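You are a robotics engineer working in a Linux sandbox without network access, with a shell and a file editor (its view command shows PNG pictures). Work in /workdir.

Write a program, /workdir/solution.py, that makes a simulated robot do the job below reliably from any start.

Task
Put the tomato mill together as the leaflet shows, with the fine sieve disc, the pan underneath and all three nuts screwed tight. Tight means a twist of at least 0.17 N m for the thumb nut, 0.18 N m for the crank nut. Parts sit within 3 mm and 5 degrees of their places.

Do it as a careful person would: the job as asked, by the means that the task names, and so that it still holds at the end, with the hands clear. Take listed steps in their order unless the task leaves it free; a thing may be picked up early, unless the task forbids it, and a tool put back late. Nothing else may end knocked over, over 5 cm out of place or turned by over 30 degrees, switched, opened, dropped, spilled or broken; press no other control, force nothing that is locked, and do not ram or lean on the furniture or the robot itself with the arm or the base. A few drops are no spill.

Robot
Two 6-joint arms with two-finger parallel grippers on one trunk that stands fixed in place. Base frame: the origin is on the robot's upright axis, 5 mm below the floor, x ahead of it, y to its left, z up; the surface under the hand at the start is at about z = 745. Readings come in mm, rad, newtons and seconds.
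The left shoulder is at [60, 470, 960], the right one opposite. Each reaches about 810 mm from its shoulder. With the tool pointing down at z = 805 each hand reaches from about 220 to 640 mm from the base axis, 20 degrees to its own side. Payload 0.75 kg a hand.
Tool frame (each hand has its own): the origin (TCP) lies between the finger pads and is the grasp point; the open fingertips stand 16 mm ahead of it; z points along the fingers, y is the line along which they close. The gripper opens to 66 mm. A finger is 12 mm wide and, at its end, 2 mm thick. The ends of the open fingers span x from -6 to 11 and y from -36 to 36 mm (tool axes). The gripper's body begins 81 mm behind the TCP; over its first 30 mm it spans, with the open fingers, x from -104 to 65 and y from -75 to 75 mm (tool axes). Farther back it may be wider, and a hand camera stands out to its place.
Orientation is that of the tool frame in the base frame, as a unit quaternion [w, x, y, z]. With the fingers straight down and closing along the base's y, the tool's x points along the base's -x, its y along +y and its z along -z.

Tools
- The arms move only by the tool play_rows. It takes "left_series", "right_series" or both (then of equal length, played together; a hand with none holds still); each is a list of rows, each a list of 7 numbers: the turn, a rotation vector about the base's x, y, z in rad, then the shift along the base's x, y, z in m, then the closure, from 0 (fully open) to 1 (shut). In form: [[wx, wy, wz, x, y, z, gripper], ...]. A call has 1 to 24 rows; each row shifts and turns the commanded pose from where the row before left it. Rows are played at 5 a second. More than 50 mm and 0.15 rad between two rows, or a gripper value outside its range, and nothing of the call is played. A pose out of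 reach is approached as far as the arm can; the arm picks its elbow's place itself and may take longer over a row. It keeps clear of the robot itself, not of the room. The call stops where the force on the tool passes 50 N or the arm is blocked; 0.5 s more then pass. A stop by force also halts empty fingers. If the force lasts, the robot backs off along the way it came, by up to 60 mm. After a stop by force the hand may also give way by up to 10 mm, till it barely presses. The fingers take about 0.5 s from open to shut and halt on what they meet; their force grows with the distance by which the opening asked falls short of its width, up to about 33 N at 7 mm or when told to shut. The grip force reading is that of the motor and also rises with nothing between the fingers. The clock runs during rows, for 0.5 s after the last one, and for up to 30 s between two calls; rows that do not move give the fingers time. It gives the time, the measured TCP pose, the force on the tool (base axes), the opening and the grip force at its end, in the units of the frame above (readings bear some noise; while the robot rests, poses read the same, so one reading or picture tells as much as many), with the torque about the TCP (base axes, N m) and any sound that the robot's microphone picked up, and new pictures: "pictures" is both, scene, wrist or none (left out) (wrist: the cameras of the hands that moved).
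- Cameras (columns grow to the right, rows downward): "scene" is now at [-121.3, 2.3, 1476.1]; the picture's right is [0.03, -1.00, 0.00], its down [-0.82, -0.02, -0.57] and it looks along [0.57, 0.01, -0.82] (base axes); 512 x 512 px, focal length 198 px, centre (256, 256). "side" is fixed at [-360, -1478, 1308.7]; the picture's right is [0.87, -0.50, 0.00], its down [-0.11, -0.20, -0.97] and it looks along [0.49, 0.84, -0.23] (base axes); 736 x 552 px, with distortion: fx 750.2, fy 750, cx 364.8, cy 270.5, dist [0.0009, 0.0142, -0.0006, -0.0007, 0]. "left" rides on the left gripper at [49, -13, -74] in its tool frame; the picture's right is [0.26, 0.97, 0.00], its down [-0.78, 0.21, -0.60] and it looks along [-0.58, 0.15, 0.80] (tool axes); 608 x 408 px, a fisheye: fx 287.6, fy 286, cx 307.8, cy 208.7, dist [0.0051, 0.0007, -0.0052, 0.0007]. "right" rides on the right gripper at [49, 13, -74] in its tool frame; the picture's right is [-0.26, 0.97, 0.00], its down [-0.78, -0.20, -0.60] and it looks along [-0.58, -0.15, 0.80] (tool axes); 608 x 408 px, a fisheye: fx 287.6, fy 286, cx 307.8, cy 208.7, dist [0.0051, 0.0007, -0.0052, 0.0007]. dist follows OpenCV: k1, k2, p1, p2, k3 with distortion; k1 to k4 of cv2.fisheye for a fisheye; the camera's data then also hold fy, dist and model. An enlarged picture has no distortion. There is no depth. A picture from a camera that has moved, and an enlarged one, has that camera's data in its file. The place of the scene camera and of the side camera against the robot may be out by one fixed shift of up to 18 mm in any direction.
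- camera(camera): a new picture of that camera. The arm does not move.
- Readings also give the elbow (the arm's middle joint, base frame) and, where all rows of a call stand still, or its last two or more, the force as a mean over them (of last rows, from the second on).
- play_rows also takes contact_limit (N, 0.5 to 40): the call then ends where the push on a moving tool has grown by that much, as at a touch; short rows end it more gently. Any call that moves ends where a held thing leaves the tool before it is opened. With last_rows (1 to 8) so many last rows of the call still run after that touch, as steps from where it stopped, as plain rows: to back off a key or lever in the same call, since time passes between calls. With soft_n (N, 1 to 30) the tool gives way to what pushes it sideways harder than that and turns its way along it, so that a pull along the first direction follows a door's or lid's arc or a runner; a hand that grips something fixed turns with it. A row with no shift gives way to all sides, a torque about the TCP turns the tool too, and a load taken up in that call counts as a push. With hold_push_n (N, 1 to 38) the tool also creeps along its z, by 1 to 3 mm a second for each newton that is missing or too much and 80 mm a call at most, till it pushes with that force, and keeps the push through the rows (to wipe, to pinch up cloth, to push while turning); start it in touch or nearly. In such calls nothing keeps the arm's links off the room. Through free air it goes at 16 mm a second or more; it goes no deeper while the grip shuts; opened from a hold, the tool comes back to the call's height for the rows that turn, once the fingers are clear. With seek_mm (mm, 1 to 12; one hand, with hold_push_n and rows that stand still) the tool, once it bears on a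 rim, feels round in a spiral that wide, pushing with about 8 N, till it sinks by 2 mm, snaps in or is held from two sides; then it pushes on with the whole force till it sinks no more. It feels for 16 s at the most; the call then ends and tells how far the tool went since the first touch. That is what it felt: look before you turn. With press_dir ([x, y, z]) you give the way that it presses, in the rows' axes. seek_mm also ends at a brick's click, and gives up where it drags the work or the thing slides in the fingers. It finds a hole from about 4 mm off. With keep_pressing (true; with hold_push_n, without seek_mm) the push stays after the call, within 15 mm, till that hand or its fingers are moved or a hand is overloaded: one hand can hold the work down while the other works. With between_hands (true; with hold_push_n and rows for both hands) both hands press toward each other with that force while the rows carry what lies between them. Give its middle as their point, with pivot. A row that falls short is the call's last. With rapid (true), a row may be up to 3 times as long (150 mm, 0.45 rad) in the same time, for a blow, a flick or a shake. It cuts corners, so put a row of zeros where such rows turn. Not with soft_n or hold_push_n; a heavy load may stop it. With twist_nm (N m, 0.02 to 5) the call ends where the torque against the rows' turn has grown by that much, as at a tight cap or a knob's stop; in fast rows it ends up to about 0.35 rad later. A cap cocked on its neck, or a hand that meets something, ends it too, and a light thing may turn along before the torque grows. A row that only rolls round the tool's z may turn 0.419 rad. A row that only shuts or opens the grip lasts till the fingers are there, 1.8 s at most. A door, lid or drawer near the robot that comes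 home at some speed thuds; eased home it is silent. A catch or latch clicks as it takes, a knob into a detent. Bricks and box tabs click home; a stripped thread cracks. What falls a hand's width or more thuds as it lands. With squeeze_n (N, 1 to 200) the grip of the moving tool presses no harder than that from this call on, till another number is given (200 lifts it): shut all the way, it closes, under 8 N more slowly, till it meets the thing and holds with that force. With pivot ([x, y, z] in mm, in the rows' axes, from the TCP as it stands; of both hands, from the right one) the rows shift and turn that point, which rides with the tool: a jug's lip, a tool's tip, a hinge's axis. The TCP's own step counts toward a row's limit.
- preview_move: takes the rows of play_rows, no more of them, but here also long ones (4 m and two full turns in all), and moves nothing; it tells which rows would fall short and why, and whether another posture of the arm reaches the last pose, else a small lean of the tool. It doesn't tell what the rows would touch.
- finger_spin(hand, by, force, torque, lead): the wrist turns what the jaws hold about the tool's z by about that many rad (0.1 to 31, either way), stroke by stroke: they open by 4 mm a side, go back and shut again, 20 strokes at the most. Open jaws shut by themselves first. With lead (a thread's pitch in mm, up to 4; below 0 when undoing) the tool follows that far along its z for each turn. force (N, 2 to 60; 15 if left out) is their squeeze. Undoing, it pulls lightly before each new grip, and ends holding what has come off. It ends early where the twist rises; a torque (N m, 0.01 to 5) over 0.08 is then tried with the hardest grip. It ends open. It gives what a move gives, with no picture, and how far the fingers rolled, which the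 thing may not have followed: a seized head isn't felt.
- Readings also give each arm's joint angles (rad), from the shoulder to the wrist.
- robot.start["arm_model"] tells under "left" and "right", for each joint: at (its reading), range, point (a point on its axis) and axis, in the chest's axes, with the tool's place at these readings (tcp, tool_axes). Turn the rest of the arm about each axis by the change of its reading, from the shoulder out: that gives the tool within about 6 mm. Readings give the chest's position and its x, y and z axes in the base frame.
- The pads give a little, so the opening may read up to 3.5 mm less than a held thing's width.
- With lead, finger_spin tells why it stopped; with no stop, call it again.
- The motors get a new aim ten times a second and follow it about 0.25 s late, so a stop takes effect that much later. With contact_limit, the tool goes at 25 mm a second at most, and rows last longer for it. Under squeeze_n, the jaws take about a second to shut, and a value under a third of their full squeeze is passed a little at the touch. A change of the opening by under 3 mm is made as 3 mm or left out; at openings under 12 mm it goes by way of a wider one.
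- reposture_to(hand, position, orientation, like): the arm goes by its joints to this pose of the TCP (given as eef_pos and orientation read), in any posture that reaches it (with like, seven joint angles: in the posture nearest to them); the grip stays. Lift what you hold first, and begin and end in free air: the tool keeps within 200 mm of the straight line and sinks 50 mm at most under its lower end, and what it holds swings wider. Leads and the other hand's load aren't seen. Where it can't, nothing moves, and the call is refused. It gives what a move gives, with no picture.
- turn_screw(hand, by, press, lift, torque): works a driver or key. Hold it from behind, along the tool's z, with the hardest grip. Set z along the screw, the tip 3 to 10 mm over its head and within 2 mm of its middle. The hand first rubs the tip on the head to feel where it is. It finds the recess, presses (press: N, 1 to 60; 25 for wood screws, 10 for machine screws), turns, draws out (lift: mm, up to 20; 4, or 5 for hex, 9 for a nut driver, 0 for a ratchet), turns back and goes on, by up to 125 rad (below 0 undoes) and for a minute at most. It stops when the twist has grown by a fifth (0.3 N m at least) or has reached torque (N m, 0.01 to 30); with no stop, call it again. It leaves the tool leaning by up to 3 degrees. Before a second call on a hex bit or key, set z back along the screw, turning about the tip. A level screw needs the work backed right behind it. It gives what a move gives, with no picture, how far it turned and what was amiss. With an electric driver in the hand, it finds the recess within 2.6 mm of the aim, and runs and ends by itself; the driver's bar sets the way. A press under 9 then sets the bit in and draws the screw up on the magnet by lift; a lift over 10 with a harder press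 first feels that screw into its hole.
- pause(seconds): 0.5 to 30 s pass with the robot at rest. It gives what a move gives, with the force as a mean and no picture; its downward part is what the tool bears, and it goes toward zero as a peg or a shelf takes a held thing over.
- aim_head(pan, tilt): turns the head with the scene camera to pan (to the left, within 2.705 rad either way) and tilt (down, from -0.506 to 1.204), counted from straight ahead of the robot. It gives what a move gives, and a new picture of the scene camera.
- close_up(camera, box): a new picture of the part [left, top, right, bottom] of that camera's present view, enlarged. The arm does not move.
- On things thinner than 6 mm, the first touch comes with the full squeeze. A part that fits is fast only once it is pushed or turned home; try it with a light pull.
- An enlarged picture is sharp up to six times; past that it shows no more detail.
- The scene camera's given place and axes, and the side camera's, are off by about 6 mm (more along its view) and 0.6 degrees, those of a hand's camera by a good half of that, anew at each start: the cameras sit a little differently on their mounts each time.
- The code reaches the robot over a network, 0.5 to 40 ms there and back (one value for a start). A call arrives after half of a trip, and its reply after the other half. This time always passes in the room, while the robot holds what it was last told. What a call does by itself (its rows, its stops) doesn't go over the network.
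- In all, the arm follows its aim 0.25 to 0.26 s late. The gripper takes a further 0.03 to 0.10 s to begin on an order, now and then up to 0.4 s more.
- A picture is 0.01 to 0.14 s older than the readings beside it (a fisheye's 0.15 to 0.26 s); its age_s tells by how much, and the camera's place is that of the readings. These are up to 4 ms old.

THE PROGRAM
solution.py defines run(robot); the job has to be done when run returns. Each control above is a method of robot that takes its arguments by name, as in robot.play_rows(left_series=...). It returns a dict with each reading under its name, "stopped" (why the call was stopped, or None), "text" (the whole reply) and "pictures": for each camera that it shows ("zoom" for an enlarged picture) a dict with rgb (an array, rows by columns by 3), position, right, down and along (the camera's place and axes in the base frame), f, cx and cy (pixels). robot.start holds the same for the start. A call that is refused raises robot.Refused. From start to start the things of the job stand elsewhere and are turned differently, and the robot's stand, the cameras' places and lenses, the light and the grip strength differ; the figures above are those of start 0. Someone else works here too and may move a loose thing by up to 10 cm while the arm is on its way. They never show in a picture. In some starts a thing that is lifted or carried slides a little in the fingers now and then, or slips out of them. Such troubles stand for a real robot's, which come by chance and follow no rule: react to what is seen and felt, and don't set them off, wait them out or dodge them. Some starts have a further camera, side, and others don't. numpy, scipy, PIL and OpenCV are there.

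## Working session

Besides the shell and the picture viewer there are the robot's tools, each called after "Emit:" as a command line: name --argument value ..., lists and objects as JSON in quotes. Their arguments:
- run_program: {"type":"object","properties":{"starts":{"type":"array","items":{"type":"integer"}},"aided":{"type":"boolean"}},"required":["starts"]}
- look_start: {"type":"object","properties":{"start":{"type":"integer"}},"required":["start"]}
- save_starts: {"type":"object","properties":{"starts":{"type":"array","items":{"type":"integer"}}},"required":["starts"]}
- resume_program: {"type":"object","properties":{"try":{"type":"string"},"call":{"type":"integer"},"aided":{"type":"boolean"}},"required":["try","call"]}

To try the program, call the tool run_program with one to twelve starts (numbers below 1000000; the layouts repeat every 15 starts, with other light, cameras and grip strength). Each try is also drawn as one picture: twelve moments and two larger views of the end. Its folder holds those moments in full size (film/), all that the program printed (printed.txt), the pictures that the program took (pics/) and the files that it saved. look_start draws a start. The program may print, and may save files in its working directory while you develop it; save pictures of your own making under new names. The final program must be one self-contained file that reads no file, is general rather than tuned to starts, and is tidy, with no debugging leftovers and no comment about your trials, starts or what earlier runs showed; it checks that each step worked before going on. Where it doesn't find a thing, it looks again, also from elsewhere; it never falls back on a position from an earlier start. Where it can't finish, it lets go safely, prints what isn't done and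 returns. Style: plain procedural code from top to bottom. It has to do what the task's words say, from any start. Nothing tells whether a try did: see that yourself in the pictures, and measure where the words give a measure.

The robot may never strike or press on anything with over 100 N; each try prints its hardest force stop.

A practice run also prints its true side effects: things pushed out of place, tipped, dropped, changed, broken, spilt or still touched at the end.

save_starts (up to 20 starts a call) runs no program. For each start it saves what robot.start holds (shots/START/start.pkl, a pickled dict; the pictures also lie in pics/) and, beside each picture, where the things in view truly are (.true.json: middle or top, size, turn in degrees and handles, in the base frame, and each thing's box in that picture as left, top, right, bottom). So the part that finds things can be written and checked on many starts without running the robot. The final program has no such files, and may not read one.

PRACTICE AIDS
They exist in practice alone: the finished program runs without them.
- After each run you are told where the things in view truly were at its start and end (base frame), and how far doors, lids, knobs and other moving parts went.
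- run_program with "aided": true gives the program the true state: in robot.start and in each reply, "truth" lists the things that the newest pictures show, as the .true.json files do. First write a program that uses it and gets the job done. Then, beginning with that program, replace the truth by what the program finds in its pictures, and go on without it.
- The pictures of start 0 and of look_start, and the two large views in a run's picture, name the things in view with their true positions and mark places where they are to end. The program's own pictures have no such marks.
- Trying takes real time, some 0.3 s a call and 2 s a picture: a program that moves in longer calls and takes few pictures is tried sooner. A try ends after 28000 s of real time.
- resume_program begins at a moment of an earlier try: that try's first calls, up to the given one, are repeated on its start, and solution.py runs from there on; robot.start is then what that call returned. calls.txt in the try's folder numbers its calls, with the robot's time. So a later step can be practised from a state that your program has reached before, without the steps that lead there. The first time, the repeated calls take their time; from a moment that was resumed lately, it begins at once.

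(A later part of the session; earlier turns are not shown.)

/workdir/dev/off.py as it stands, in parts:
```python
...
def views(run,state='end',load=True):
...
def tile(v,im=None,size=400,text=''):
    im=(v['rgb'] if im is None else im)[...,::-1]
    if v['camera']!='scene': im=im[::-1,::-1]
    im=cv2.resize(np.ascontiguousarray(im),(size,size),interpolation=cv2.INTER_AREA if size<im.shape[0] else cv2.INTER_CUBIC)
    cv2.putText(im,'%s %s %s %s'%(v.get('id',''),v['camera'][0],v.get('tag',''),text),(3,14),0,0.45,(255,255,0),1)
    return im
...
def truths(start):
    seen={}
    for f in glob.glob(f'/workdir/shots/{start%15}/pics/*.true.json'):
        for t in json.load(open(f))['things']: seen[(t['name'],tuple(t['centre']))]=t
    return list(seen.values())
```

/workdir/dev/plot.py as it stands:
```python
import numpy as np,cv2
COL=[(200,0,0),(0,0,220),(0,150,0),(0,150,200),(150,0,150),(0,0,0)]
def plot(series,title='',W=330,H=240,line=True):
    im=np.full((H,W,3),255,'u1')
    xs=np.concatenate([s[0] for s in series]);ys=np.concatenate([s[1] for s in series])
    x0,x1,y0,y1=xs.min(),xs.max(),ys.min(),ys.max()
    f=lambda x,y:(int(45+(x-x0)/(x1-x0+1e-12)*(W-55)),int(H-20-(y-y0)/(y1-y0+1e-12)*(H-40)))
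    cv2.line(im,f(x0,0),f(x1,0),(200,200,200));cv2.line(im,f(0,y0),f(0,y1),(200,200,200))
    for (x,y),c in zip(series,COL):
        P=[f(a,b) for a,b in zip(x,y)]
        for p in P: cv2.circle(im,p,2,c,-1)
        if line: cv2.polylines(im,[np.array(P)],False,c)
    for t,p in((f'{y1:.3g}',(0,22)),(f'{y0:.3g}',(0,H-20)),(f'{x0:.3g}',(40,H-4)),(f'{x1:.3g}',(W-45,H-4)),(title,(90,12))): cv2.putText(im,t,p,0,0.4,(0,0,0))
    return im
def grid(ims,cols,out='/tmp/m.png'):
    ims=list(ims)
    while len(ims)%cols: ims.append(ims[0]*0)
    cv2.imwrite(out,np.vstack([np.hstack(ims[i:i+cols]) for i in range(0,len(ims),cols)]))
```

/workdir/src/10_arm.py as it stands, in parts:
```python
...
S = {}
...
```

```bash
cd /workdir && cat src/10_arm.py src/20_camera.py
```

```text
import cv2
import numpy as np
from scipy.optimize import least_squares
from scipy.spatial import ConvexHull
from scipy.spatial.transform import Rotation

HANDS = ('left', 'right')
SIDE = {'left': 1, 'right': -1}
UP = np.array([0., 0., 1.])

# The arms, in mm.
SHOULDER = {hand: np.array([60., 470. * SIDE[hand], 960.]) for hand in HANDS}
UPPER_ARM = np.array([59.55, 0., 300.])
FOREARM, WRIST = 300., 199.8

# What the program knows: the robot, its newest readings, the calibration and where the things are.
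S = {}


class Trouble(Exception):
    """A step did not work out."""


# ---------------------------------------------------------------- poses (4 x 4 matrices, mm)

def shift(x, y=None, z=None):
    T = np.eye(4)
    T[:3, 3] = x if y is None else (x, y, z)
    return T


def turn(vector):
    T = np.eye(4)
    T[:3, :3] = cv2.Rodrigues(np.array(vector, float))[0]
    return T


def rx(degrees):
    return turn([np.radians(degrees), 0, 0])


def ry(degrees):
    return turn([0, np.radians(degrees), 0])


def rz(degrees):
    return turn([0, 0, np.radians(degrees)])


def inv(T):
    return np.linalg.inv(T)


def norm(v):
    return np.linalg.norm(v, axis=-1)


def unit(v):
    return v / np.maximum(norm(v), 1e-9)[..., None]


def apply(T, points):
    return np.asarray(points, float) @ T[:3, :3].T + T[:3, 3]


def wrap(degrees, period=360):
    return (degrees + period / 2) % period - period / 2


def bearing(v):
    return np.degrees(np.arctan2(v[1], v[0]))


def yaw_of(T):
    return bearing([T[0, 0] + T[1, 1], T[1, 0] - T[0, 1]])


def tilt_of(T):
    return np.degrees(np.arccos(np.clip(T[2, 2], -1, 1)))


def between(A, B):
    """The turn and the shift, along the base's axes, that lead from A to B."""
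    return np.r_[Rotation.from_matrix(B[:3, :3] @ A[:3, :3].T).as_rotvec(), B[:3, 3] - A[:3, 3]]


def stepped(T, step):
    """T turned about its own origin and shifted, along the base's axes."""
    N = turn(step[:3]) @ T
    N[:3, 3] = T[:3, 3] + step[3:6]
    return N


def raised(T, height):
    return shift(0, 0, height) @ T


def tool_pose(point, heading, lean=0., roll=0.):
    """The tool at a point. Its camera looks toward the heading and its fingers lean that way; then it rolls."""
    return shift(point) @ rz(heading) @ ry(-lean) @ rz(roll) @ ry(180)


# ---------------------------------------------------------------- kinematics

def forward(hand, q):
    a = np.degrees(q)
    return (shift(SHOULDER[hand]) @ rz(a[0]) @ ry(a[1]) @ shift(UPPER_ARM) @ ry(a[2]) @ shift(0, 0, FOREARM)
            @ rz(a[3]) @ ry(a[4]) @ rz(a[5]) @ shift(0, 0, WRIST))


def inverse(hand, T):
    wrist = T[:3, 3] - WRIST * T[:3, 2] - SHOULDER[hand]
    upper, crook = norm(UPPER_ARM), np.arctan2(UPPER_ARM[0], UPPER_ARM[2])
    bend = np.arccos(np.clip((wrist @ wrist - upper ** 2 - FOREARM ** 2) / (2 * upper * FOREARM), -1, 1))
    waist = np.arctan2(wrist[1], wrist[0])
    shoulder = (np.arctan2(norm(wrist[:2]), wrist[2]) - crook
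                - np.arctan2(FOREARM * np.sin(bend), upper + FOREARM * np.cos(bend)))
    M = (turn([0, 0, waist]) @ turn([0, shoulder + bend + crook, 0])).T @ T
    return np.array([waist, shoulder, bend + crook, np.arctan2(M[1, 2], M[0, 2]),
                     np.arccos(np.clip(M[2, 2], -1, 1)), np.arctan2(M[2, 1], -M[2, 0])])


def reachable(hand, T):
    q = inverse(hand, T)
    return q[1] < 1.17 and 0.5 < q[2] < 2.9 and abs(q[3]) < 2 and 0.35 < q[4] < 2.12 and abs(q[5]) < 2.85


def slack(q):
    """How far the command leads each joint while it turns backward and forward, from weight and friction."""
    load = 1.3 * np.cos(q[1]) + 6.6 * np.sin(q[1]) + 3.9 * np.sin(q[1] + q[2])
    return np.array([[-1.5, -3 - 3.7 * load, -16, -3, -4, -3], [1.5, -2, -3, 3, 4, 3]]) / 1000


def true_pose(hand, reading):
    return forward(hand, inverse(hand, reading) + S['offsets'][hand])


def read_pose(hand):
    w, x, y, z = S['now'][hand + '_orientation']
    return shift(S['now'][hand + '_eef_pos']) @ turn(Rotation.from_quat([x, y, z, w]).as_rotvec())


def tool(hand):
    """Where the tool truly is."""
    return true_pose(hand, read_pose(hand))


def gap(hand):
    return S['now'][hand + '_finger_gap']


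# ---------------------------------------------------------------- moving

def play(hand, aims, rest=0, **options):
    """Commands a series of joint angles, a row or more each, and notes how far the joints stay behind."""
    last = forward(hand, inverse(hand, read_pose(hand)) + S['lag'][hand])
    rows = []
    for q in aims:
        pose = forward(hand, q)
        step = between(last, pose)
        count = int(max(norm(step[:3]) / 0.148, norm(step[3:]) / 49)) + 1
        rows += [np.r_[step[:3] / count, step[3:] / count / 1000, S['closure'][hand]].tolist()] * count
        last = pose
    rows += [[0.] * 6 + [S['closure'][hand]]] * rest
    for first in range(0, len(rows), 24):
        S['now'] = S['robot'].play_rows(**{hand + '_series': rows[first:first + 24]}, **options)
        if S['now']['stopped'] or 'out of reach' in S['now']['text']:
            S['lag'][hand] = slack(inverse(hand, read_pose(hand))).mean(0)
            raise Trouble('the %s arm stopped: %s' % (hand, S['now']['stopped'] or 'out of reach'))
    S['lag'][hand] = inverse(hand, last) - inverse(hand, read_pose(hand))


def move(hand, *poses, speed=30., rest=0):
    """Goes through the poses in straight lines at so many mm a row, leading each joint by its slack."""
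    last = tool(hand)
    path = [inverse(hand, last)]
    for pose in poses:
        step = between(last, pose)
        count = int(max(norm(step[3:]) / speed, norm(step[:3]) / min(0.125, speed / 120))) + 1
        shares = list(np.arange(1, count + 1) / count)
        if norm(step[3:]) / count > 10:
            shares[-1:] = [1 - 0.4 / count, 1 - 0.1 / count, 1]
        path += [inverse(hand, stepped(last, step * share)) for share in shares]
        last = pose
    lead, aims = S['lag'][hand], []
    for before, q in zip(path, path[1:]):
        lead = np.clip(lead + (q - before) * [1, 6, 2, 1, 1, 1], *slack(q))
        aims.append(q - S['offsets'][hand] + lead)
    play(hand, aims, rest)
    S['lag'][hand] += 0.6 * (np.clip(S['lag'][hand], *slack(path[-1])) - S['lag'][hand])


def settle(hand, goal, within=0.7, height=1.2, tilt=0.8, point=(0, 0, 0), tries=7):
    """Trims the tool onto the goal. The shoulder sticks, so the other joints make the small corrections."""
    target = goal @ shift(point)
    weights = 1 / np.r_[np.radians([tilt, tilt, tilt / 2]), within, within, height]
    free = [0, 2, 3, 4, 5]
    for attempt in range(tries):
        q = inverse(hand, tool(hand))
        here = forward(hand, q) @ shift(point)
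        error = between(here, target) * weights
        if max(norm(error[:3]), norm(error[3:5]), abs(error[5])) < 1:
            break
        J = np.array([between(here, forward(hand, q + 1e-4 * np.eye(6)[j]) @ shift(point)) * weights / 1e-4
                      for j in free]).T
        change = np.zeros(6)
        change[free] = np.linalg.lstsq(J, error, rcond=None)[0]
        if norm(error - J @ change[free]) > 0.8 and attempt < tries - 2:
            move(hand, goal, speed=3)
            continue
        lag = S['lag'][hand]
        back, ahead = slack(q)
        lead = np.clip(lag + change / 2, np.minimum(back, lag), np.maximum(ahead, lag))
        play(hand, [q - S['offsets'][hand] + 0.8 * change + lead])


def jaws(hand, opening, squeeze=200):
    """Opens the fingers to so many mm, or shuts them at 0."""
    S['closure'][hand] = float(np.clip(1 - opening / 66, 0, 1))
    play(hand, [], rest=2, squeeze_n=squeeze)
    return gap(hand)


# ---------------------------------------------------------------- cameras

def given_place(picture):
    axes = np.c_[picture['right'], picture['down'], picture['along']]
    return shift(picture['position']) @ turn(Rotation.from_matrix(axes).as_rotvec())


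def camera_place(camera, given):
    """Where a camera truly is, from where it is said to be."""
    if camera != 'scene':
        given = true_pose(camera, given @ inv(S['mount'][camera])) @ S['mount'][camera]
    return given @ stepped(np.eye(4), S['askew'][camera])


def snap(camera, box):
    picture = S['robot'].close_up(camera=camera, box=[int(round(v)) for v in box])['pictures']['zoom']
    given = given_place(picture)
    return {'camera': camera, 'rgb': np.ascontiguousarray(picture['rgb'], np.uint8), 'f': picture['f'],
            'centre': np.array([picture['cx'], picture['cy']]) - 0.5,
            'given': given, 'place': camera_place(camera, given),
            'hands': [(tool(hand), gap(hand)) for hand in HANDS]}


def look(camera, point, radius):
    """An enlarged picture of what lies within the radius round a point."""
    lens = S['lens'][camera]
    given = given_place(lens) if camera == 'scene' else read_pose(camera) @ S['mount'][camera]
    x, y, z = apply(inv(camera_place(camera, given)), point)
    if camera == 'scene':
        middle, half = np.array([x, y]) / z, radius / z
    else:
        middle, half = unit(np.array([x, y])) * np.arctan2(np.hypot(x, y), z), np.arctan(radius / norm([x, y, z]))
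    size = np.array(lens['rgb'].shape[1::-1])
    half = np.clip(half * lens['f'], size[0] / 12, size[1] / 2 - 4)
    middle = np.clip(middle * lens['f'] + [lens['cx'], lens['cy']], half, size - half)
    return snap(camera, np.r_[middle - half, middle + half])


def project(view, points):
    local = (points - view['place'][:3, 3]) @ view['place'][:3, :3]
    return local[..., :2] / np.maximum(local[..., 2:], 1.) * view['f'] + view['centre']


def rays(view, pixels):
    flat = (np.atleast_2d(pixels) - view['centre']) / view['f']
    return unit(np.c_[flat, np.ones(len(flat))]) @ view['place'][:3, :3].T


# ---------------------------------------------------------------- calibration

def parked(hand):
    return tool_pose([300, 480 * SIDE[hand], 1060], 0)


def matched_spots(views):
    """Pairs of pictures, with the pixels at which both show the same spots."""
    sift = cv2.SIFT_create(1800, contrastThreshold=0.008, enable_precise_upscale=True)
    found, pairs = [], []
    for view in views:
        dark = (cv2.GaussianBlur(view['rgb'].max(2), (0, 0), 2) < 75).astype(np.uint8)
        robot = cv2.dilate(cv2.erode(dark, np.ones((15, 15))), np.ones((31, 31)))
        keys, marks = sift.detectAndCompute(cv2.cvtColor(view['rgb'], cv2.COLOR_RGB2GRAY), 1 - robot)
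        if len(keys) > 20:
            found.append((view, np.array([key.pt for key in keys]), np.sqrt(marks / marks.sum(1, keepdims=True))))
    for index, (a, pixels_a, marks_a) in enumerate(found):
        for b, pixels_b, marks_b in found[:index]:
            if a['camera'] == b['camera'] == 'scene':
                continue
            alike = marks_a @ marks_b.T
            own, partner = np.arange(len(alike)), alike.argmax(1)
            best, mutual = alike.max(1), alike.argmax(0)[partner] == own
            alike[own, partner] = 0
            clear = mutual & (1 - best < 0.6 * (1 - alike.max(1)))
            if clear.sum() < 16:
                continue
            at_a, at_b = pixels_a[clear], pixels_b[partner[clear]]
            agree = cv2.findEssentialMat((at_a - a['centre']) / a['f'], (at_b - b['centre']) / b['f'], np.eye(3),
                                         cv2.RANSAC, 0.999, 0.004)[1]
            if agree is not None and agree.sum() >= 14:
                pairs.append((a, b, at_a[agree.ravel() > 0], at_b[agree.ravel() > 0]))
    return pairs


def solve_calibration(views):
    """Finds the joints' offsets, the cameras' seats and the table's height that make all pictures agree."""
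    pairs = matched_spots(views)
    for camera in HANDS + ('scene',):
        if sum(len(at) for a, b, at, _ in pairs if camera in (a['camera'], b['camera'])) < 150:
            raise Trouble('the %s camera shows too little to calibrate by' % camera)
    seat = [0.006, 0.006, 0.006, 3, 3, 6]
    spread = np.r_[[0.01, 0.01, 0.015, 0.04, 0.04, 0.04] * 2, seat, seat, np.multiply(seat, 3)]

    def misses(x):
        values = (x * spread).reshape(5, 6)
        S['offsets'] = dict(zip(HANDS, values[:2]))
        S['askew'] = dict(zip(HANDS + ('scene',), values[2:]))
        for view in views:
            view['place'] = camera_place(view['camera'], view['given'])
        out = [np.repeat(x / 3, 16)]
        for a, b, at_a, at_b in pairs:
            base = unit(a['place'][:3, 3] - b['place'][:3, 3])
            ray_a, ray_b = rays(a, at_a), rays(b, at_b)
            across_a, across_b = np.cross(base, ray_a), np.cross(base, ray_b)
            out.append((across_a * ray_b).sum(1) / np.hypot(norm(across_a), norm(across_b)) / 0.001)
        return np.concatenate(out)

    x = least_squares(misses, np.zeros(30), loss='soft_l1', f_scale=3, max_nfev=10).x
    x = least_squares(misses, x, loss='cauchy', max_nfev=15).x
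    if np.median(abs(misses(x))) > 1.5:
        raise Trouble('the pictures do not agree on a calibration')
    heights = []
    for a, b, at_a, at_b in pairs:
        ray_a, ray_b = rays(a, at_a), rays(b, at_b)
        across = np.cross(ray_a, ray_b)
        reach = (np.cross(b['place'][:3, 3] - a['place'][:3, 3], ray_b) * across).sum(1) / (norm(across) ** 2 + 1e-12)
        heights += list((a['place'][2, 3] + reach * ray_a[:, 2])[norm(across) > 0.25])
    heights = np.array(heights)
    levels = np.arange(715., 775.)
    counts = np.array([(abs(heights - level) < 1.5).sum() for level in levels])
    lowest = levels[np.argmax(counts > 0.25 * counts.max())]
    S['table'] = np.median(heights[abs(heights - lowest - 1) < 3])
    print('calib', len(pairs), len(heights), np.median(abs(misses(x))), S['table'], S['offsets'], S['askew'])  # DEV


def calibration_views(hand, drift):
    """Pictures of the work from postures that move every joint."""
    views = []
    for x, y, z, heading, lean, roll in (
            (330, 400, 1000, -25, 10, 0), (440, 400, 940, -25, 0, -55), (480, 300, 960, -25, 20, -80),
            (470, 220, 990, -30, 20, 50), (400, 300, 930, 20, 0, 0), (330, 250, 900, -35, 15, 25),
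            (300, 120, 930, -70, 15, 80), (290, 30, 970, -55, 0, 30), (350, 130, 1000, -20, 25, -25),
            (400, 230, 1020, -50, -10, 0)):
        side = SIDE[hand]
        move(hand, tool_pose([x - drift, y * side, z + drift], heading * side, lean, roll * side), speed=40, rest=3)
        views.append(snap(hand, [104, 4, 504, 404]))
    move(hand, parked(hand), speed=45)
    return views


def calibrate(robot):
    S.update(robot=robot, now=robot.start, lens=dict(robot.start['pictures']),
             closure={hand: 0. for hand in HANDS}, offsets={hand: np.zeros(6) for hand in HANDS},
             askew={camera: np.zeros(6) for camera in HANDS + ('scene',)})
    S['lag'] = {hand: slack(inverse(hand, read_pose(hand))).mean(0) for hand in HANDS}
    S['mount'] = {hand: inv(read_pose(hand)) @ given_place(S['lens'][hand]) for hand in HANDS}
    for hand in HANDS:
        move(hand, parked(hand), speed=45)
    S['lens']['scene'] = robot.aim_head(pan=0., tilt=0.85)['pictures']['scene']
    views = []
    for drift in (0, 15, 30):
        views += calibration_views('left', drift) + calibration_views('right', drift)
        views += [look('scene', [x + drift, y, 750], 210) for x in (450, 680) for y in (-450, -150, 150, 400)]
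        try:
            return solve_calibration(views)
        except Trouble as trouble:
            print(trouble)
    raise Trouble('the arms and cameras could not be calibrated')
```

```bash
cd /workdir && cat src/30_shapes.py src/31_parts.py src/40_see.py
```

```text
# ---------------------------------------------------------------- shapes
# A shape is a list of edges, of round sides (their outline depends on the view) and of solids that hide edges.

def path(points, spacing=1.5):
    points = np.array(points, float)
    along = np.r_[0, np.cumsum(norm(np.diff(points, axis=0)))]
    count = int(np.clip(along[-1] / spacing, 2, 3 * np.sqrt(along[-1]) + 20))
    stops = np.array([np.interp(np.linspace(0, along[-1], 2 * count + 1), along, axis) for axis in points.T]).T
    return [('edge', stops[1::2], unit(np.diff(stops[::2], axis=0)))]


def circle(r, z, x=0., y=0., start=0., end=360., count=120):
    a = np.radians(np.linspace(start, end, count + 1))
    return np.c_[x + r * np.cos(a), y + r * np.sin(a), z + 0 * a]


def ring(r, z, x=0., y=0.):
    return path(circle(r, z, x, y), min(1.5, r / 3))


def oblong(x0, x1, y0, y1, z):
    corners = [(x0, y0, z), (x1, y0, z), (x1, y1, z), (x0, y1, z)]
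    return sum((path([corners[k - 1], corners[k]]) for k in range(4)), [])


def solid(*points):
    points = np.vstack(points)
    return [('solid', np.unique(ConvexHull(points).equations.round(5), axis=0), points)]


def block(x0, x1, y0, y1, z0, z1):
    return solid([(x, y, z) for x in (x0, x1) for y in (y0, y1) for z in (z0, z1)])


def box(x0, x1, y0, y1, z0, z1):
    posts = sum((path([(x, y, z0), (x, y, z1)]) for x in (x0, x1) for y in (y0, y1)), [])
    return oblong(x0, x1, y0, y1, z0) + oblong(x0, x1, y0, y1, z1) + posts + block(x0, x1, y0, y1, z0, z1)


def side(r0, z0, r1, z1, x=0., y=0.):
    count = int(np.clip((z1 - z0) / 1.5, 2, 20))
    share = (np.arange(count) + 0.5) / count
    return [('side', np.c_[x + 0 * share, y + 0 * share, z0 + (z1 - z0) * share],
             (r0 + (r1 - r0) * share, (r1 - r0) / (z1 - z0)))]


def rod(r, z0, z1, x=0., y=0.):
    return side(r, z0, r, z1, x, y) + solid(circle(r, z0, x, y, count=24), circle(r, z1, x, y, count=24))


def drum(r, z0, z1, x=0., y=0.):
    return rod(r, z0, z1, x, y) + ring(r, z0, x, y) + ring(r, z1, x, y)


def wall(r0, z0, r1, z1, thickness):
    rims = ((r0, z0), (r0 - thickness, z0), (r1, z1), (r1 - thickness, z1))
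    return sum((solid(*[circle(r, z, 0, 0, a, a + 20, 2) for r, z in rims]) for a in range(0, 360, 20)),
               side(r0, z0, r1, z1))


def blade(r, start, end, z0, z1):
    rim = circle(r, np.linspace(z0, z1, 15), 0, 0, start, end, 14)
    root = rim * [0.22, 0.22, 1]
    shape = path(rim) + path([root[0], rim[0]]) + path([root[-1], rim[-1]])
    for k in range(14):
        top = np.r_[rim[k:k + 2], root[k:k + 2]]
        shape += solid(top, top - 1.5 * UP)
    return shape


# Each thing stands on its origin, with x pointing away from its front; sizes are scaled to what is seen.
SHAPES = {
    'frame': box(-76, 76, -76, 76, 1, 7) + ring(51, 11) + ring(54.5, 11) + ring(55, 69) + ring(46, 72)
    + wall(55, 69, 55, 89, 3) + wall(55, 89, 74, 146, 3) + ring(74, 146) + ring(71, 146)
    + sum((rod(4.5, 8, 95, 42 * i, 64 * j) for i in (-1, 1) for j in (-1, 1)), [])
    + sum((box(-12, 12, 75 * j, 100.5 * j, 138, 146) + rod(3, 146, 164, 0, 86 * j) + ring(2.4, 165, 0, 86 * j)
           for j in (-1, 1)), []),
    'pan': wall(49, 2, 50.5, 41, 2) + ring(52, 43.5) + ring(49, 44) + ring(49, 1.5)
    + box(-126, -53, -9, 9, 31, 41),
    'disc': drum(51, 0, 2) + drum(7.6, 2, 18) + ring(4.3, 18),
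    'rotor': drum(10, 14, 33) + rod(5.6, 33, 78) + ring(5.6, 78) + box(-4, 4, -4, 4, 79, 89) + rod(3, 89, 99)
    + ring(2.4, 100) + blade(46, -90, 180, 2, 28),
    'spring': rod(8.8, 1, 32) + ring(9, 31.5) + ring(7, 31.5) + ring(9, 1),
    'bar': box(-12.3, 12.3, -100.5, 100.5, 0, 7.6) + ring(6.3, 7.6) + ring(3.6, 7.6, 0, 86) + ring(3.6, 7.6, 0, -86),
    'thumb nut': drum(11.7, 3.5, 13.2) + ring(3.1, 13.2) + rod(7, 0, 3.5),
    'crank': drum(10.4, 0, 9.5) + oblong(-4.1, 4.1, -4.1, 4.1, 10) + box(-66, -10, -7.5, 7.5, 0.3, 4.2)
    + rod(10.4, 10, 33, -58),
    'crank nut': drum(12.3, 0, 14) + ring(10.3, 16),
}


# ---------------------------------------------------------------- fitting shapes to pictures

FINGER = solid([(-6, 0, 16), (6, 0, 16), (-6, 2, 16), (6, 2, 16), (-16, 0, -60), (24, 0, -60),
                (-16, 38, -60), (24, 38, -60)])
PALM = block(-35, 35, -75, 75, -200, -81)


def sized(T):
    return T @ np.diag([S['scale']] * 3 + [1])


def hidden(points, eye, shape, T, margin):
    """Which of the points the shape hides from the eye."""
    points, eye = apply(inv(T), points), apply(inv(T), eye)
    out = np.zeros(len(points), bool)
    for kind, planes, _ in shape:
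        if kind == 'solid':
            start = points @ planes[:, :3].T + planes[:, 3] - margin
            slope = (eye - points) @ planes[:, :3].T
            cross = -start / np.where(abs(slope) < 1e-9, 1e-9, slope)
            out |= np.where(slope < 0, cross, 0).max(1, initial=0) < np.where(slope >= 0, cross, 1).min(1, initial=1)
    return out


def outline(view, shape, T, others=()):
    """The points and directions, in the shape's own frame, of the edges that a picture should show."""
    eye = view['place'][:3, 3]
    points, directions = [], []
    for kind, at, more in shape:
        if kind == 'edge':
            points.append(at)
            directions.append(more)
        elif kind == 'side':
            radius, slope = more
            toward = apply(inv(sized(T)), eye) - at[0]
            cosine = (radius[0] + slope * toward[2]) / max(norm(toward[:2]), 1e-6)
            for way in (-1, 1) if abs(cosine) < 1 else ():
                outward = rz(bearing(toward) + way * np.degrees(np.arccos(cosine)))[:3, 0]
                points.append(at + radius[:, None] * outward)
                directions.append(np.tile(unit(UP + slope * outward), (len(at), 1)))
    points, directions = np.vstack(points), np.vstack(directions)
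    world = apply(sized(T), points)
    blocked = hidden(world, eye, shape, sized(T), -0.15)
    for other, place in others:
        blocked |= hidden(world, eye, other, sized(place), -0.15)
    for place, opening in view['hands']:
        blocked |= hidden(world, eye, PALM, place, 0)
        for way in (-1, 1):
            blocked |= hidden(world, eye, FINGER, place @ np.diag([1, way, 1, 1]) @ shift(0, opening / 2, 0), 0.7)
    return points[~blocked], directions[~blocked]


def in_picture(view, T, points, directions):
    """The pixels of edge points, the edges' normals there, and which of them lie inside the picture."""
    pixels = project(view, apply(sized(T), points))
    along = project(view, apply(sized(T), points + 0.1 * directions)) - pixels
    inside = ((pixels > 4) & (pixels < len(view['rgb']) - 5)).all(1)
    return pixels, unit(along[:, ::-1] * [1, -1]), inside


def pixels_per_mm(view, point):
    return view['f'] / max(apply(inv(view['place']), point)[2], 10.)


def sample(image, pixels):
    flat = pixels.reshape(-1, pixels.shape[-2], 2).astype(np.float32)
    return cv2.remap(image, flat, None, cv2.INTER_LINEAR).reshape(pixels.shape[:-1] + image.shape[2:])


def slopes(view):
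    """The picture's colour gradient as its products xx, xy and yy."""
    if 'slopes' not in view:
        tones = cv2.GaussianBlur(np.log(view['rgb'].astype(np.float32) + 30), (0, 0), 1.1)
        tones = 2.5 * tones - 1.5 * tones.mean(2, keepdims=True)
        gx, gy = cv2.Sobel(tones, -1, 1, 0) / 8, cv2.Sobel(tones, -1, 0, 1) / 8
        view['slopes'] = np.dstack([(gx * gx).mean(2), (gx * gy).mean(2), (gy * gy).mean(2)])
    return view['slopes']


def edge_field(view, blur):
    """The doubled direction of the nearest edge at each pixel, of length 1 where the edge is plain."""
    key = ('field', round(blur, 1))
    if key not in view:
        xx, xy, yy = cv2.GaussianBlur(slopes(view), (0, 0), blur).transpose(2, 0, 1)
        view[key] = np.dstack([xx - yy, 2 * xy]) / (xx + yy + np.float32(0.0005 / np.hypot(1, blur)))[..., None]
    return view[key]


def agreement(view, pixels, normals, blur):
    field = sample(edge_field(view, max(blur, 0.6)), pixels)
    return field[..., 0] * (normals[..., 0] ** 2 - normals[..., 1] ** 2) + field[..., 1] * 2 * normals.prod(-1)


def scan(view, shape, T, reach, step, turns=(0,), others=()):
    """Slides and turns a shape over the level it stands on; gives the best score and its pose."""
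    spots = np.arange(-reach, reach + step / 2, step)
    offsets = np.array([(x, y, 0) for x in spots for y in spots])
    best = (-1, T)
    for angle in turns:
        pose = T @ rz(angle)
        points, directions = outline(view, shape, pose, others)
        _, normals, inside = in_picture(view, pose, points, directions)
        use = np.nonzero(inside)[0][::1 + inside.sum() // 250]
        if len(use) < 12:
            continue
        pixels = project(view, apply(sized(pose), points[use]) + offsets[:, None])
        scores = agreement(view, pixels, normals[use], 0.4 * step * pixels_per_mm(view, T[:3, 3])).mean(1)
        if scores.max() > best[0]:
            best = (scores.max(), shift(offsets[scores.argmax()]) @ pose)
    return best


def nearest_edges(view, pixels, normals, reach):
    """How far along each normal the likeliest edge lies, in pixels, and how plain it is."""
    steps = np.arange(-np.ceil(2 * reach), np.ceil(2 * reach) + 0.1)
    xx, xy, yy = sample(slopes(view), pixels[:, None] + steps[:, None] * normals[:, None]).transpose(2, 0, 1)
    nx, ny = normals.T[:, :, None]
    across = np.sqrt(np.maximum((xx - yy) * (nx * nx - ny * ny) + 4 * xy * nx * ny, 0))
    left, middle, right = across[:, :-2], across[:, 1:-1], across[:, 2:]
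    plain = np.where((middle >= left) & (middle > right), middle ** 2 / (middle ** 2 + 0.02 ** 2), 0)
    pick = np.arange(len(pixels)), (plain * middle ** 0.3 * np.exp(-0.5 * (steps[1:-1] / reach) ** 2)).argmax(1)
    fraction = (right - left)[pick] / np.maximum(2 * (2 * middle - left - right)[pick], 1e-9)
    return steps[1:-1][pick[1]] + np.clip(fraction, -0.5, 0.5), plain[pick]


def fit(views, shape, T, spread, others=(), reach=1.5, expected=None):
    """Fits a shape's edges to pictures. The spread tells how far it may turn (degrees) and shift (mm) from
    the expected pose, along its own axes. Gives the share of its edges that were found, and its pose."""
    expected = T if expected is None else expected
    spread = np.r_[np.radians(spread[:3]), spread[3:]]
    found = 0
    for index, width in enumerate(np.geomspace(reach, 0.2, 7)):
        if index in (0, 3):
            outlines = [outline(view, shape, T, others) for view in views]
        rows, misses, hits = [np.diag(1 / spread)], [-between(np.eye(4), inv(expected) @ T) / spread], []
        for view, (points, directions) in zip(views, outlines):
            pixels, normals, inside = in_picture(view, T, points, directions)
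            if inside.sum() < 6:
                continue
            points, pixels, normals = points[inside], pixels[inside], normals[inside]
            zoom = pixels_per_mm(view, apply(sized(T), points.mean(0)))
            window = max(width * zoom, 1.5)
            miss, plain = nearest_edges(view, pixels, normals, window)
            J = np.array([((project(view, apply(sized(T @ stepped(np.eye(4), 1e-3 * e)), points)) - pixels)
                           * normals).sum(1) / 1e-3 for e in np.eye(6)]).T
            weight = np.sqrt(plain / (1 + (miss / (0.7 * window)) ** 2)) / max(0.5 * zoom, 1.5)
            rows.append(J * weight[:, None])
            misses.append(miss * weight)
            hits.append(np.sqrt(plain) * (abs(miss) < max(0.35 * zoom, 1.2)))
        if sum(map(len, hits)) < 12:
            return 0., T
        T = T @ stepped(np.eye(4), np.linalg.lstsq(np.vstack(rows), np.concatenate(misses), rcond=None)[0])
        found = np.concatenate(hits).mean()
    return found, T
```

```bash
cd /workdir && cat dev/build.sh dev/devtools.py dev/log.py dev/off.py dev/e5.py
```

```text
#!/bin/sh
# usage: dev/build.sh mainfile  (mainfile defines main(robot))
cd /workdir
(cat src/[1-8]*.py; echo "np.set_printoptions(precision=3,suppress=True,linewidth=200)"; cat dev/devtools.py "$@" dev/log.py) > solution.py
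python3 -m py_compile solution.py
import pickle as _pk
_VIEWS=[]
_snap=snap
def snap(camera,box):
    v=_snap(camera,box)
    v['id']=len(_VIEWS)
    _VIEWS.append({k:(a.copy() if hasattr(a,'copy') else a) for k,a in v.items() if k!='rgb'}|{'call':S['robot'].n,'tag':S.get('tag','')})
    return v
def save_state(name):
    _pk.dump({k:v for k,v in S.items() if k not in('robot','lens')}|{'lens':{c:{a:(b if a!='rgb' else b.shape) for a,b in p.items()} for c,p in S['lens'].items()},'call':S['robot'].n},open('state_%s.pkl'%name,'wb'))
def save_views():
    _pk.dump(_VIEWS,open('views.pkl','wb'))
def load_state(robot,blob):
    import base64
    S.update(_pk.loads(base64.b64decode(blob)));S['robot']=robot
    for p in S['lens'].values(): p['rgb']=np.zeros(p['rgb'],'u1')
    if 'left_eef_pos' in robot.start: S['now']=robot.start
def ps(T):
    return '[%.1f %.1f %.1f yaw %.1f tilt %.1f (%.1f %.1f)]'%(*T[:3,3],yaw_of(T),tilt_of(T),*np.degrees(T[:2,2]))
import pickle as _pk, time as _tm
class _Log:
    def __init__(s, robot):
        s._r=robot; s.start=robot.start; s.Refused=robot.Refused; s.log=[('start',{},s._strip(robot.start))]; s.n=0
    def _strip(s,r):
        d={k:v for k,v in r.items() if k!='pictures'}
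        d['pictures']={c:{k:v for k,v in p.items() if k!='rgb'} for c,p in (r.get('pictures') or {}).items()}
        return d
    def __getattr__(s,name):
        f=getattr(s._r,name)
        def g(**kw):
            s.n+=1
            try:
                r=f(**kw)
            except s.Refused as e:
                s.log.append((name,kw,{'refused':str(e)})); raise
            s.log.append((name,kw,s._strip(r)))
            return r
        return g
    def save(s):
        _pk.dump(s.log,open('log.pkl','wb'))
def run(robot):
    R=_Log(robot)
    t=_tm.time()
    try:
        main(R)
    finally:
        R.save(); save_views(); save_state("end"); print('real',round(_tm.time()-t),'cpu',round(_tm.process_time()))
import glob,pickle,sys,json
sys.path.insert(0,'/workdir/dev')
for _f in sorted(glob.glob('/workdir/src/[1-8]*.py')): exec(compile(open(_f).read(),_f,'exec'))
from plot import plot,grid
np.set_printoptions(precision=2,suppress=True,linewidth=170)
def rundir(run): return run if '/' in run else glob.glob('/workdir/runs/%03d_start%s'%(int(run.split('_')[0]),run.split('_')[1]))[0]
def views(run,state='end',load=True):
    run=rundir(run)
    S.update(pickle.load(open(run+'/state_%s.pkl'%state,'rb')))
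    V=pickle.load(open(run+'/views.pkl','rb'))
    files=sorted(glob.glob(run+'/pics/*_zoom.png'),key=lambda f:int(f.split('/')[-1].split('_')[0]))
    own=sorted(glob.glob(run+'/v_*.jpg'))
    if own: files=own
    for v,f in zip(V,files):
        v['file']=f;v['place']=camera_place(v['camera'],v['given'])
        if load: v['rgb']=cv2.imread(f)[...,::-1].copy()
    if len(files)!=len(V): print('files',len(files),'views',len(V))
    return V
def ps(T):
    return '[%.1f %.1f %.1f yaw %.1f tilt %.1f (%.1f %.1f)]'%(*T[:3,3],yaw_of(T),tilt_of(T),*np.degrees(T[:2,2]))
def tile(v,im=None,size=400,text=''):
    im=(v['rgb'] if im is None else im)[...,::-1]
    if v['camera']!='scene': im=im[::-1,::-1]
    im=cv2.resize(np.ascontiguousarray(im),(size,size),interpolation=cv2.INTER_AREA if size<im.shape[0] else cv2.INTER_CUBIC)
    cv2.putText(im,'%s %s %s %s'%(v.get('id',''),v['camera'][0],v.get('tag',''),text),(3,14),0,0.45,(255,255,0),1)
    return im
def draw(v,items,size=500,text='',others=()):
    k=size/len(v['rgb']);im=cv2.resize(v['rgb'],(size,size),interpolation=cv2.INTER_AREA if k<1 else cv2.INTER_CUBIC)
    for n,(shape,T) in enumerate(items):
        if isinstance(shape,str): shape=SHAPES[shape]
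        P,D=outline(v,shape,T,others)
        for p in (project(v,apply(sized(T),P))+0.5)*k-0.5:
            if abs(p).max()<5000: cv2.circle(im,tuple(np.round(p*16).astype(int)),12,[(0,255,0),(0,255,255),(255,0,255)][n%3],-1,cv2.LINE_AA,4)
    return tile(v,im,size,text)
NAMES={'mill frame':'frame','catch pan':'pan','fine sieve disc':'disc','paddle rotor':'rotor','coil spring':'spring','cross bar':'bar','crank':'crank','thumb nut':'thumb nut','crank nut':'crank nut'}
def true_T(t,s=1):
    n=NAMES[t['name']]
    return shift(*t['centre'][:2],t['foot_top_z'][0])@rz(t['yaw']+90)@shift({'pan':37.5,'crank':29}.get(n,0)*s,0,0)
def truths(start):
    seen={}
    for f in glob.glob(f'/workdir/shots/{start%15}/pics/*.true.json'):
        for t in json.load(open(f))['things']: seen[(t['name'],tuple(t['centre']))]=t
    return list(seen.values())
def main(robot):
    calibrate(robot)
    save_state('calib')
    T={t['name']:t for t in robot.camera(camera='scene')['truth']}
    for t in robot.start['truth']: T.setdefault(t['name'],t)
    for n in T:
        S['tag']='scene '+n; look('scene',T[n]['centre'],100)
    for h,names in(('right',['thumb nut','crank nut','cross bar','crank','coil spring','paddle rotor']),('left',['catch pan','fine sieve disc','mill frame'])):
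        for n in names:
            if n not in T: continue
            c=np.array(T[n]['centre']);b=bearing(c-SHOULDER[h]);S['tag']=n
            for roll,back in((0,0),(-50,60),(50,60)):
                p=np.r_[c[:2]-back*rz(b+roll)[:2,0],T[n]['foot_top_z'][1]+45]
                if n in('crank','coil spring'): p[2]+=25
                if n=='fine sieve disc': p[2]+=70
                for lean in range(0,70,3):
                    G=tool_pose(p,b,lean,roll)
                    if reachable(h,G): break
                else: print('unreach',n);continue
                n0=robot.n
                A=tool(h).copy();A[2,3]=max(A[2,3],G[2,3]);B=G.copy();B[2,3]=A[2,3]
                move(h,*[x for x in (A,B) if reachable(h,x)],G);e0=between(tool(h),G);settle(h,G);play(h,[],2)
                print(n,lean,e0,robot.n-n0,between(tool(h),G))
                look(h,c,max(T[n]['size'])*0.62+8)
        move(h,raised(tool(h)@shift(0,0,-60),20),parked(h))
    move('right',tool_pose([300,-150,900],40))
    for o in (66,40,24,10,0):
        S['tag']='fingers';print(o,jaws('right',o));play('right',[],2);look('right',tool('right')[:3,3],70)
```

View /workdir/start0/pics/000_scene.png

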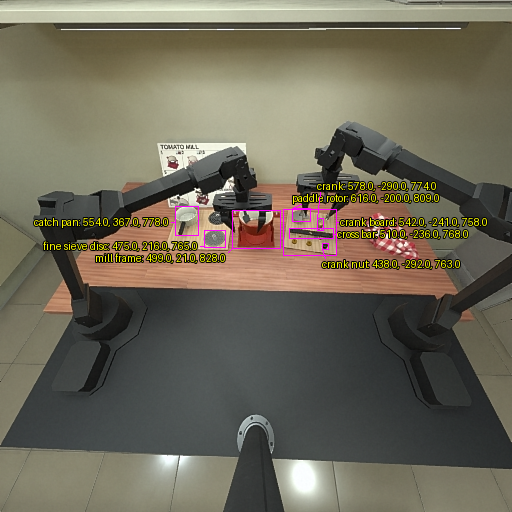

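```bash
cd /workdir && cat > /tmp/a.py <<'E'
exec(open('dev/off.py').read())
V=views('9_0')
print([(v['id'],v['camera'][0],v['tag']) for v in V])
for t in truths(0): print(t)
print(S['offsets'],S['askew'],S['table'])
E
python3 /tmp/a.py; cat dev/plot.py; ls runs/009_start0 | head -20; tail -30 runs/009_start0/printed.txt
```

```text
[(0, 'l', ''), (1, 'l', ''), (2, 'l', ''), (3, 'l', ''), (4, 'l', ''), (5, 'l', ''), (6, 'l', ''), (7, 'l', ''), (8, 'l', ''), (9, 'l', ''), (10, 'r', ''), (11, 'r', ''), (12, 'r', ''), (13, 'r', ''), (14, 'r', ''), (15, 'r', ''), (16, 'r', ''), (17, 'r', ''), (18, 'r', ''), (19, 'r', ''), (20, 's', ''), (21, 's', ''), (22, 's', ''), (23, 's', ''), (24, 's', ''), (25, 's', ''), (26, 's', ''), (27, 's', ''), (28, 's', 'scene mill frame'), (29, 's', 'scene catch pan'), (30, 's', 'scene fine sieve disc'), (31, 's', 'scene paddle rotor'), (32, 's', 'scene coil spring'), (33, 's', 'scene cross bar'), (34, 's', 'scene crank'), (35, 's', 'scene thumb nut'), (36, 's', 'scene crank nut'), (37, 's', 'scene checked towel'), (38, 's', 'scene pan board'), (39, 's', 'scene crank board'), (40, 'r', 'thumb nut'), (41, 'r', 'thumb nut'), (42, 'r', 'thumb nut'), (43, 'r', 'crank nut'), (44, 'r', 'crank nut'), (45, 'r', 'crank nut'), (46, 'r', 'cross bar'), (47, 'r', 'cross bar'), (48, 'r', 'cross bar'), (49, 'r', 'crank'), (50, 'r', 'crank'), (51, 'r', 'crank'), (52, 'r', 'coil spring'), (53, 'r', 'coil spring'), (54, 'r', 'coil spring'), (55, 'r', 'paddle rotor'), (56, 'r', 'paddle rotor'), (57, 'r', 'paddle rotor'), (58, 'l', 'catch pan'), (59, 'l', 'catch pan'), (60, 'l', 'catch pan'), (61, 'l', 'fine sieve disc'), (62, 'l', 'fine sieve disc'), (63, 'l', 'fine sieve disc'), (64, 'l', 'mill frame'), (65, 'l', 'mill frame'), (66, 'l', 'mill frame'), (67, 'r',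 'fingers'), (68, 'r', 'fingers'), (69, 'r', 'fingers'), (70, 'r', 'fingers'), (71, 'r', 'fingers')]
{'name': 'mill frame', 'centre': [499.0, 21.0, 828.0], 'size': [201.0, 152.0, 165.0], 'yaw': -89.0, 'tilt': 0, 'foot_top_z': [745.0, 910.0], 'box': [177, 160, 336, 309]}
{'name': 'catch pan', 'centre': [554.0, 367.0, 778.0], 'size': [104.0, 179.0, 44.0], 'yaw': -89.0, 'tilt': 0, 'foot_top_z': [756.0, 800.0], 'box': [444, 261, 463, 296]}
{'name': 'fine sieve disc', 'centre': [475.0, 216.0, 765.0], 'size': [102.0, 102.0, 18.0], 'yaw': -89.0, 'tilt': 0, 'foot_top_z': [756.0, 774.0], 'box': [359, 197, 402, 247]}
{'name': 'paddle rotor', 'centre': [616.0, -200.0, 809.0], 'size': [93.0, 92.0, 100.0], 'yaw': -99.0, 'tilt': 0, 'foot_top_z': [759.0, 859.0]}
{'name': 'coil spring', 'centre': [619.0, -335.0, 771.0], 'size': [18.0, 18.0, 33.0], 'yaw': -99.0, 'tilt': 0, 'foot_top_z': [755.0, 788.0]}
{'name': 'cross bar', 'centre': [510.0, -236.0, 768.0], 'size': [201.0, 25.0, 8.0], 'yaw': -99.0, 'tilt': 0, 'foot_top_z': [764.0, 772.0]}
{'name': 'crank', 'centre': [578.0, -290.0, 774.0], 'size': [21.0, 79.0, 38.0], 'yaw': -99.0, 'tilt': 0, 'foot_top_z': [755.0, 793.0]}
{'name': 'thumb nut', 'centre': [460.0, -156.0, 761.0], 'size': [24.0, 24.0, 13.0], 'yaw': -99.0, 'tilt': 0, 'foot_top_z': [755.0, 768.0]}
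{'name': 'thumb nut', 'centre': [449.0, -222.0, 761.0], 'size': [24.0, 24.0, 13.0], 'yaw': -99.0, 'tilt': 0, 'foot_top_z': [755.0, 768.0]}
{'name': 'crank nut', 'centre': [438.0, -292.0, 763.0], 'size': [25.0, 25.0, 16.0], 'yaw': -99.0, 'tilt': 0, 'foot_top_z': [755.0, 771.0], 'box': [86, 135, 103, 154]}
{'name': 'crank board', 'centre': [542.0, -241.0, 758.0], 'size': [237.0, 256.0, 27.0], 'yaw': -99.0, 'tilt': 0, 'foot_top_z': [745.0, 772.0], 'box': [72, 100, 183, 264]}
{'left': array([ 0.01,  0.  , -0.01, -0.04, -0.03,  0.03]), 'right': array([-0.  , -0.01,  0.  , -0.01, -0.02,  0.01])} {'left': array([-0.  ,  0.  ,  0.01, -2.07,  0.55, -3.26]), 'right': array([ 0.  ,  0.  ,  0.  , -0.  , -3.92, 10.19]), 'scene': array([-0.  , -0.  ,  0.  ,  3.04, -2.81,  5.09])} 745.5149027535841
import numpy as np,cv2
COL=[(200,0,0),(0,0,220),(0,150,0),(0,150,200),(150,0,150),(0,0,0)]
def plot(series,title='',W=330,H=240,line=True):
    im=np.full((H,W,3),255,'u1')
    xs=np.concatenate([s[0] for s in series]);ys=np.concatenate([s[1] for s in series])
    x0,x1,y0,y1=xs.min(),xs.max(),ys.min(),ys.max()
    f=lambda x,y:(int(45+(x-x0)/(x1-x0+1e-12)*(W-55)),int(H-20-(y-y0)/(y1-y0+1e-12)*(H-40)))
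    cv2.line(im,f(x0,0),f(x1,0),(200,200,200));cv2.line(im,f(0,y0),f(0,y1),(200,200,200))
    for (x,y),c in zip(series,COL):
        P=[f(a,b) for a,b in zip(x,y)]
        for p in P: cv2.circle(im,p,2,c,-1)
        if line: cv2.polylines(im,[np.array(P)],False,c)
    for t,p in((f'{y1:.3g}',(0,22)),(f'{y0:.3g}',(0,H-20)),(f'{x0:.3g}',(40,H-4)),(f'{x1:.3g}',(W-45,H-4)),(title,(90,12))): cv2.putText(im,t,p,0,0.4,(0,0,0))
    return im
def grid(ims,cols,out='/tmp/m.png'):
    ims=list(ims)
    while len(ims)%cols: ims.append(ims[0]*0)
    cv2.imwrite(out,np.vstack([np.hstack(ims[i:i+cols]) for i in range(0,len(ims),cols)]))
calls.txt
film
film.png
log.pkl
pics
printed.txt
solution.py
state_calib.pkl
state_end.pkl
views.pkl
crank nut 0 [-0.004  0.002 -0.006  0.111 -0.292  0.117] 2 [-0.004  0.002 -0.006  0.111 -0.292  0.117]
crank nut 0 [-0.001  0.002 -0.004 -0.534 -0.418  0.184] 2 [-0.001  0.002 -0.004 -0.534 -0.418  0.184]
crank nut 0 [ 0.001 -0.    -0.    -0.323  1.096  0.495] 4 [ 0.002 -0.002 -0.001 -0.029 -0.116  0.101]
cross bar 0 [-0.001 -0.005  0.003  1.021  0.856  0.734] 3 [-0.001 -0.005  0.003  0.314 -0.246  0.729]
cross bar 0 [ 0.001  0.006  0.002 -0.148 -0.384 -0.651] 2 [ 0.001  0.006  0.002 -0.148 -0.384 -0.651]
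cross bar 0 [-0.002 -0.005  0.007 -0.301 -0.472 -0.202] 5 [-0.003 -0.001 -0.    -0.398 -0.183  0.48 ]
crank 0 [ 0.005 -0.004  0.002  1.484  1.13   2.05 ] 6 [ 0.002 -0.011 -0.002  0.583 -0.052 -0.124]
crank 0 [ 0.001  0.004 -0.    -2.097 -0.502 -1.816] 3 [ 0.003  0.003  0.002 -0.099  0.174  0.795]
crank 0 [ 0.001 -0.002  0.002  0.398 -0.455  1.319] 4 [ 0.001 -0.002  0.002  0.301 -0.15   0.719]
coil spring 0 [-0.     0.001  0.001  1.222 -1.605  3.496] 6 [ 0.001 -0.009  0.001  0.037 -0.076 -0.868]
coil spring 0 [ 0.005 -0.004 -0.001  0.25   1.067  2.689] 9 [ 0.004 -0.007 -0.001  1.35  -0.036  1.511]
coil spring 0 [ 0.002  0.002  0.006 -0.351  1.545  1.265] 5 [ 0.001 -0.001 -0.001 -0.258 -0.662 -0.723]
paddle rotor 12 [ 0.007 -0.005  0.004 -0.156  0.979  1.633] 3 [ 0.003 -0.006 -0.003  0.442 -0.322  0.541]
paddle rotor 0 [ 0.001 -0.002  0.001 -0.32   0.323  1.772] 3 [ 0.001 -0.002  0.002  0.186 -0.283 -0.628]
paddle rotor 0 [ 0.003 -0.002  0.003  0.156 -0.827  1.467] 3 [ 0.003 -0.002 -0.001 -0.237 -0.019  0.366]
catch pan 0 [-0.002  0.008  0.001 -1.179 -0.437  0.393] 6 [-0.001 -0.006  0.002 -0.563  0.015 -0.824]
catch pan 0 [-0.002 -0.002 -0.004 -0.766 -0.51   0.227] 3 [ 0.    -0.001  0.005 -0.681 -0.021  0.2  ]
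catch pan 0 [ 0.001  0.008 -0.     0.117  0.122  1.647] 5 [-0.003 -0.003 -0.    -0.415  0.499 -1.062]
fine sieve disc 0 [-0.003 -0.003 -0.005 -1.352  0.02   0.989] 5 [-0.001 -0.001  0.005  0.338 -0.372  0.359]
fine sieve disc 0 [ 0.002  0.001  0.002 -0.114  1.447 -0.647] 4 [ 0.003  0.003  0.003 -0.355 -0.086  0.037]
fine sieve disc 0 [-0.002  0.     0.004 -1.298 -0.9    0.707] 3 [-0.004 -0.     0.006  0.153  0.129  0.529]
mill frame 18 [-0.008 -0.009  0.001  0.069 -0.969  3.731] 6 [-0.004 -0.006 -0.001  0.226  0.504 -0.095]
mill frame 9 [-0.002  0.001  0.002  1.188  2.211 -0.618] 9 [-0.002 -0.004  0.002  0.435 -0.696 -0.716]
mill frame 9 [-0.003 -0.001  0.001  1.268 -2.161  2.374] 6 [ 0.008  0.001 -0.004 -0.124  0.391  0.17 ]
66 66.1
40 40.0
24 24.1
10 10.1
0 0.0
real 239 cpu 30
```

```bash
cd /workdir && cat > /tmp/a.py <<'E'
exec(open('dev/off.py').read())
V=views('9_0')
grid([tile(V[i],size=380) for i in (40,41,43,44,46,47,49,50,52,53,55,56,58,59,61,62,64,65,66,28)],5)
E
python3 /tmp/a.py
```

```text
(no output)
```

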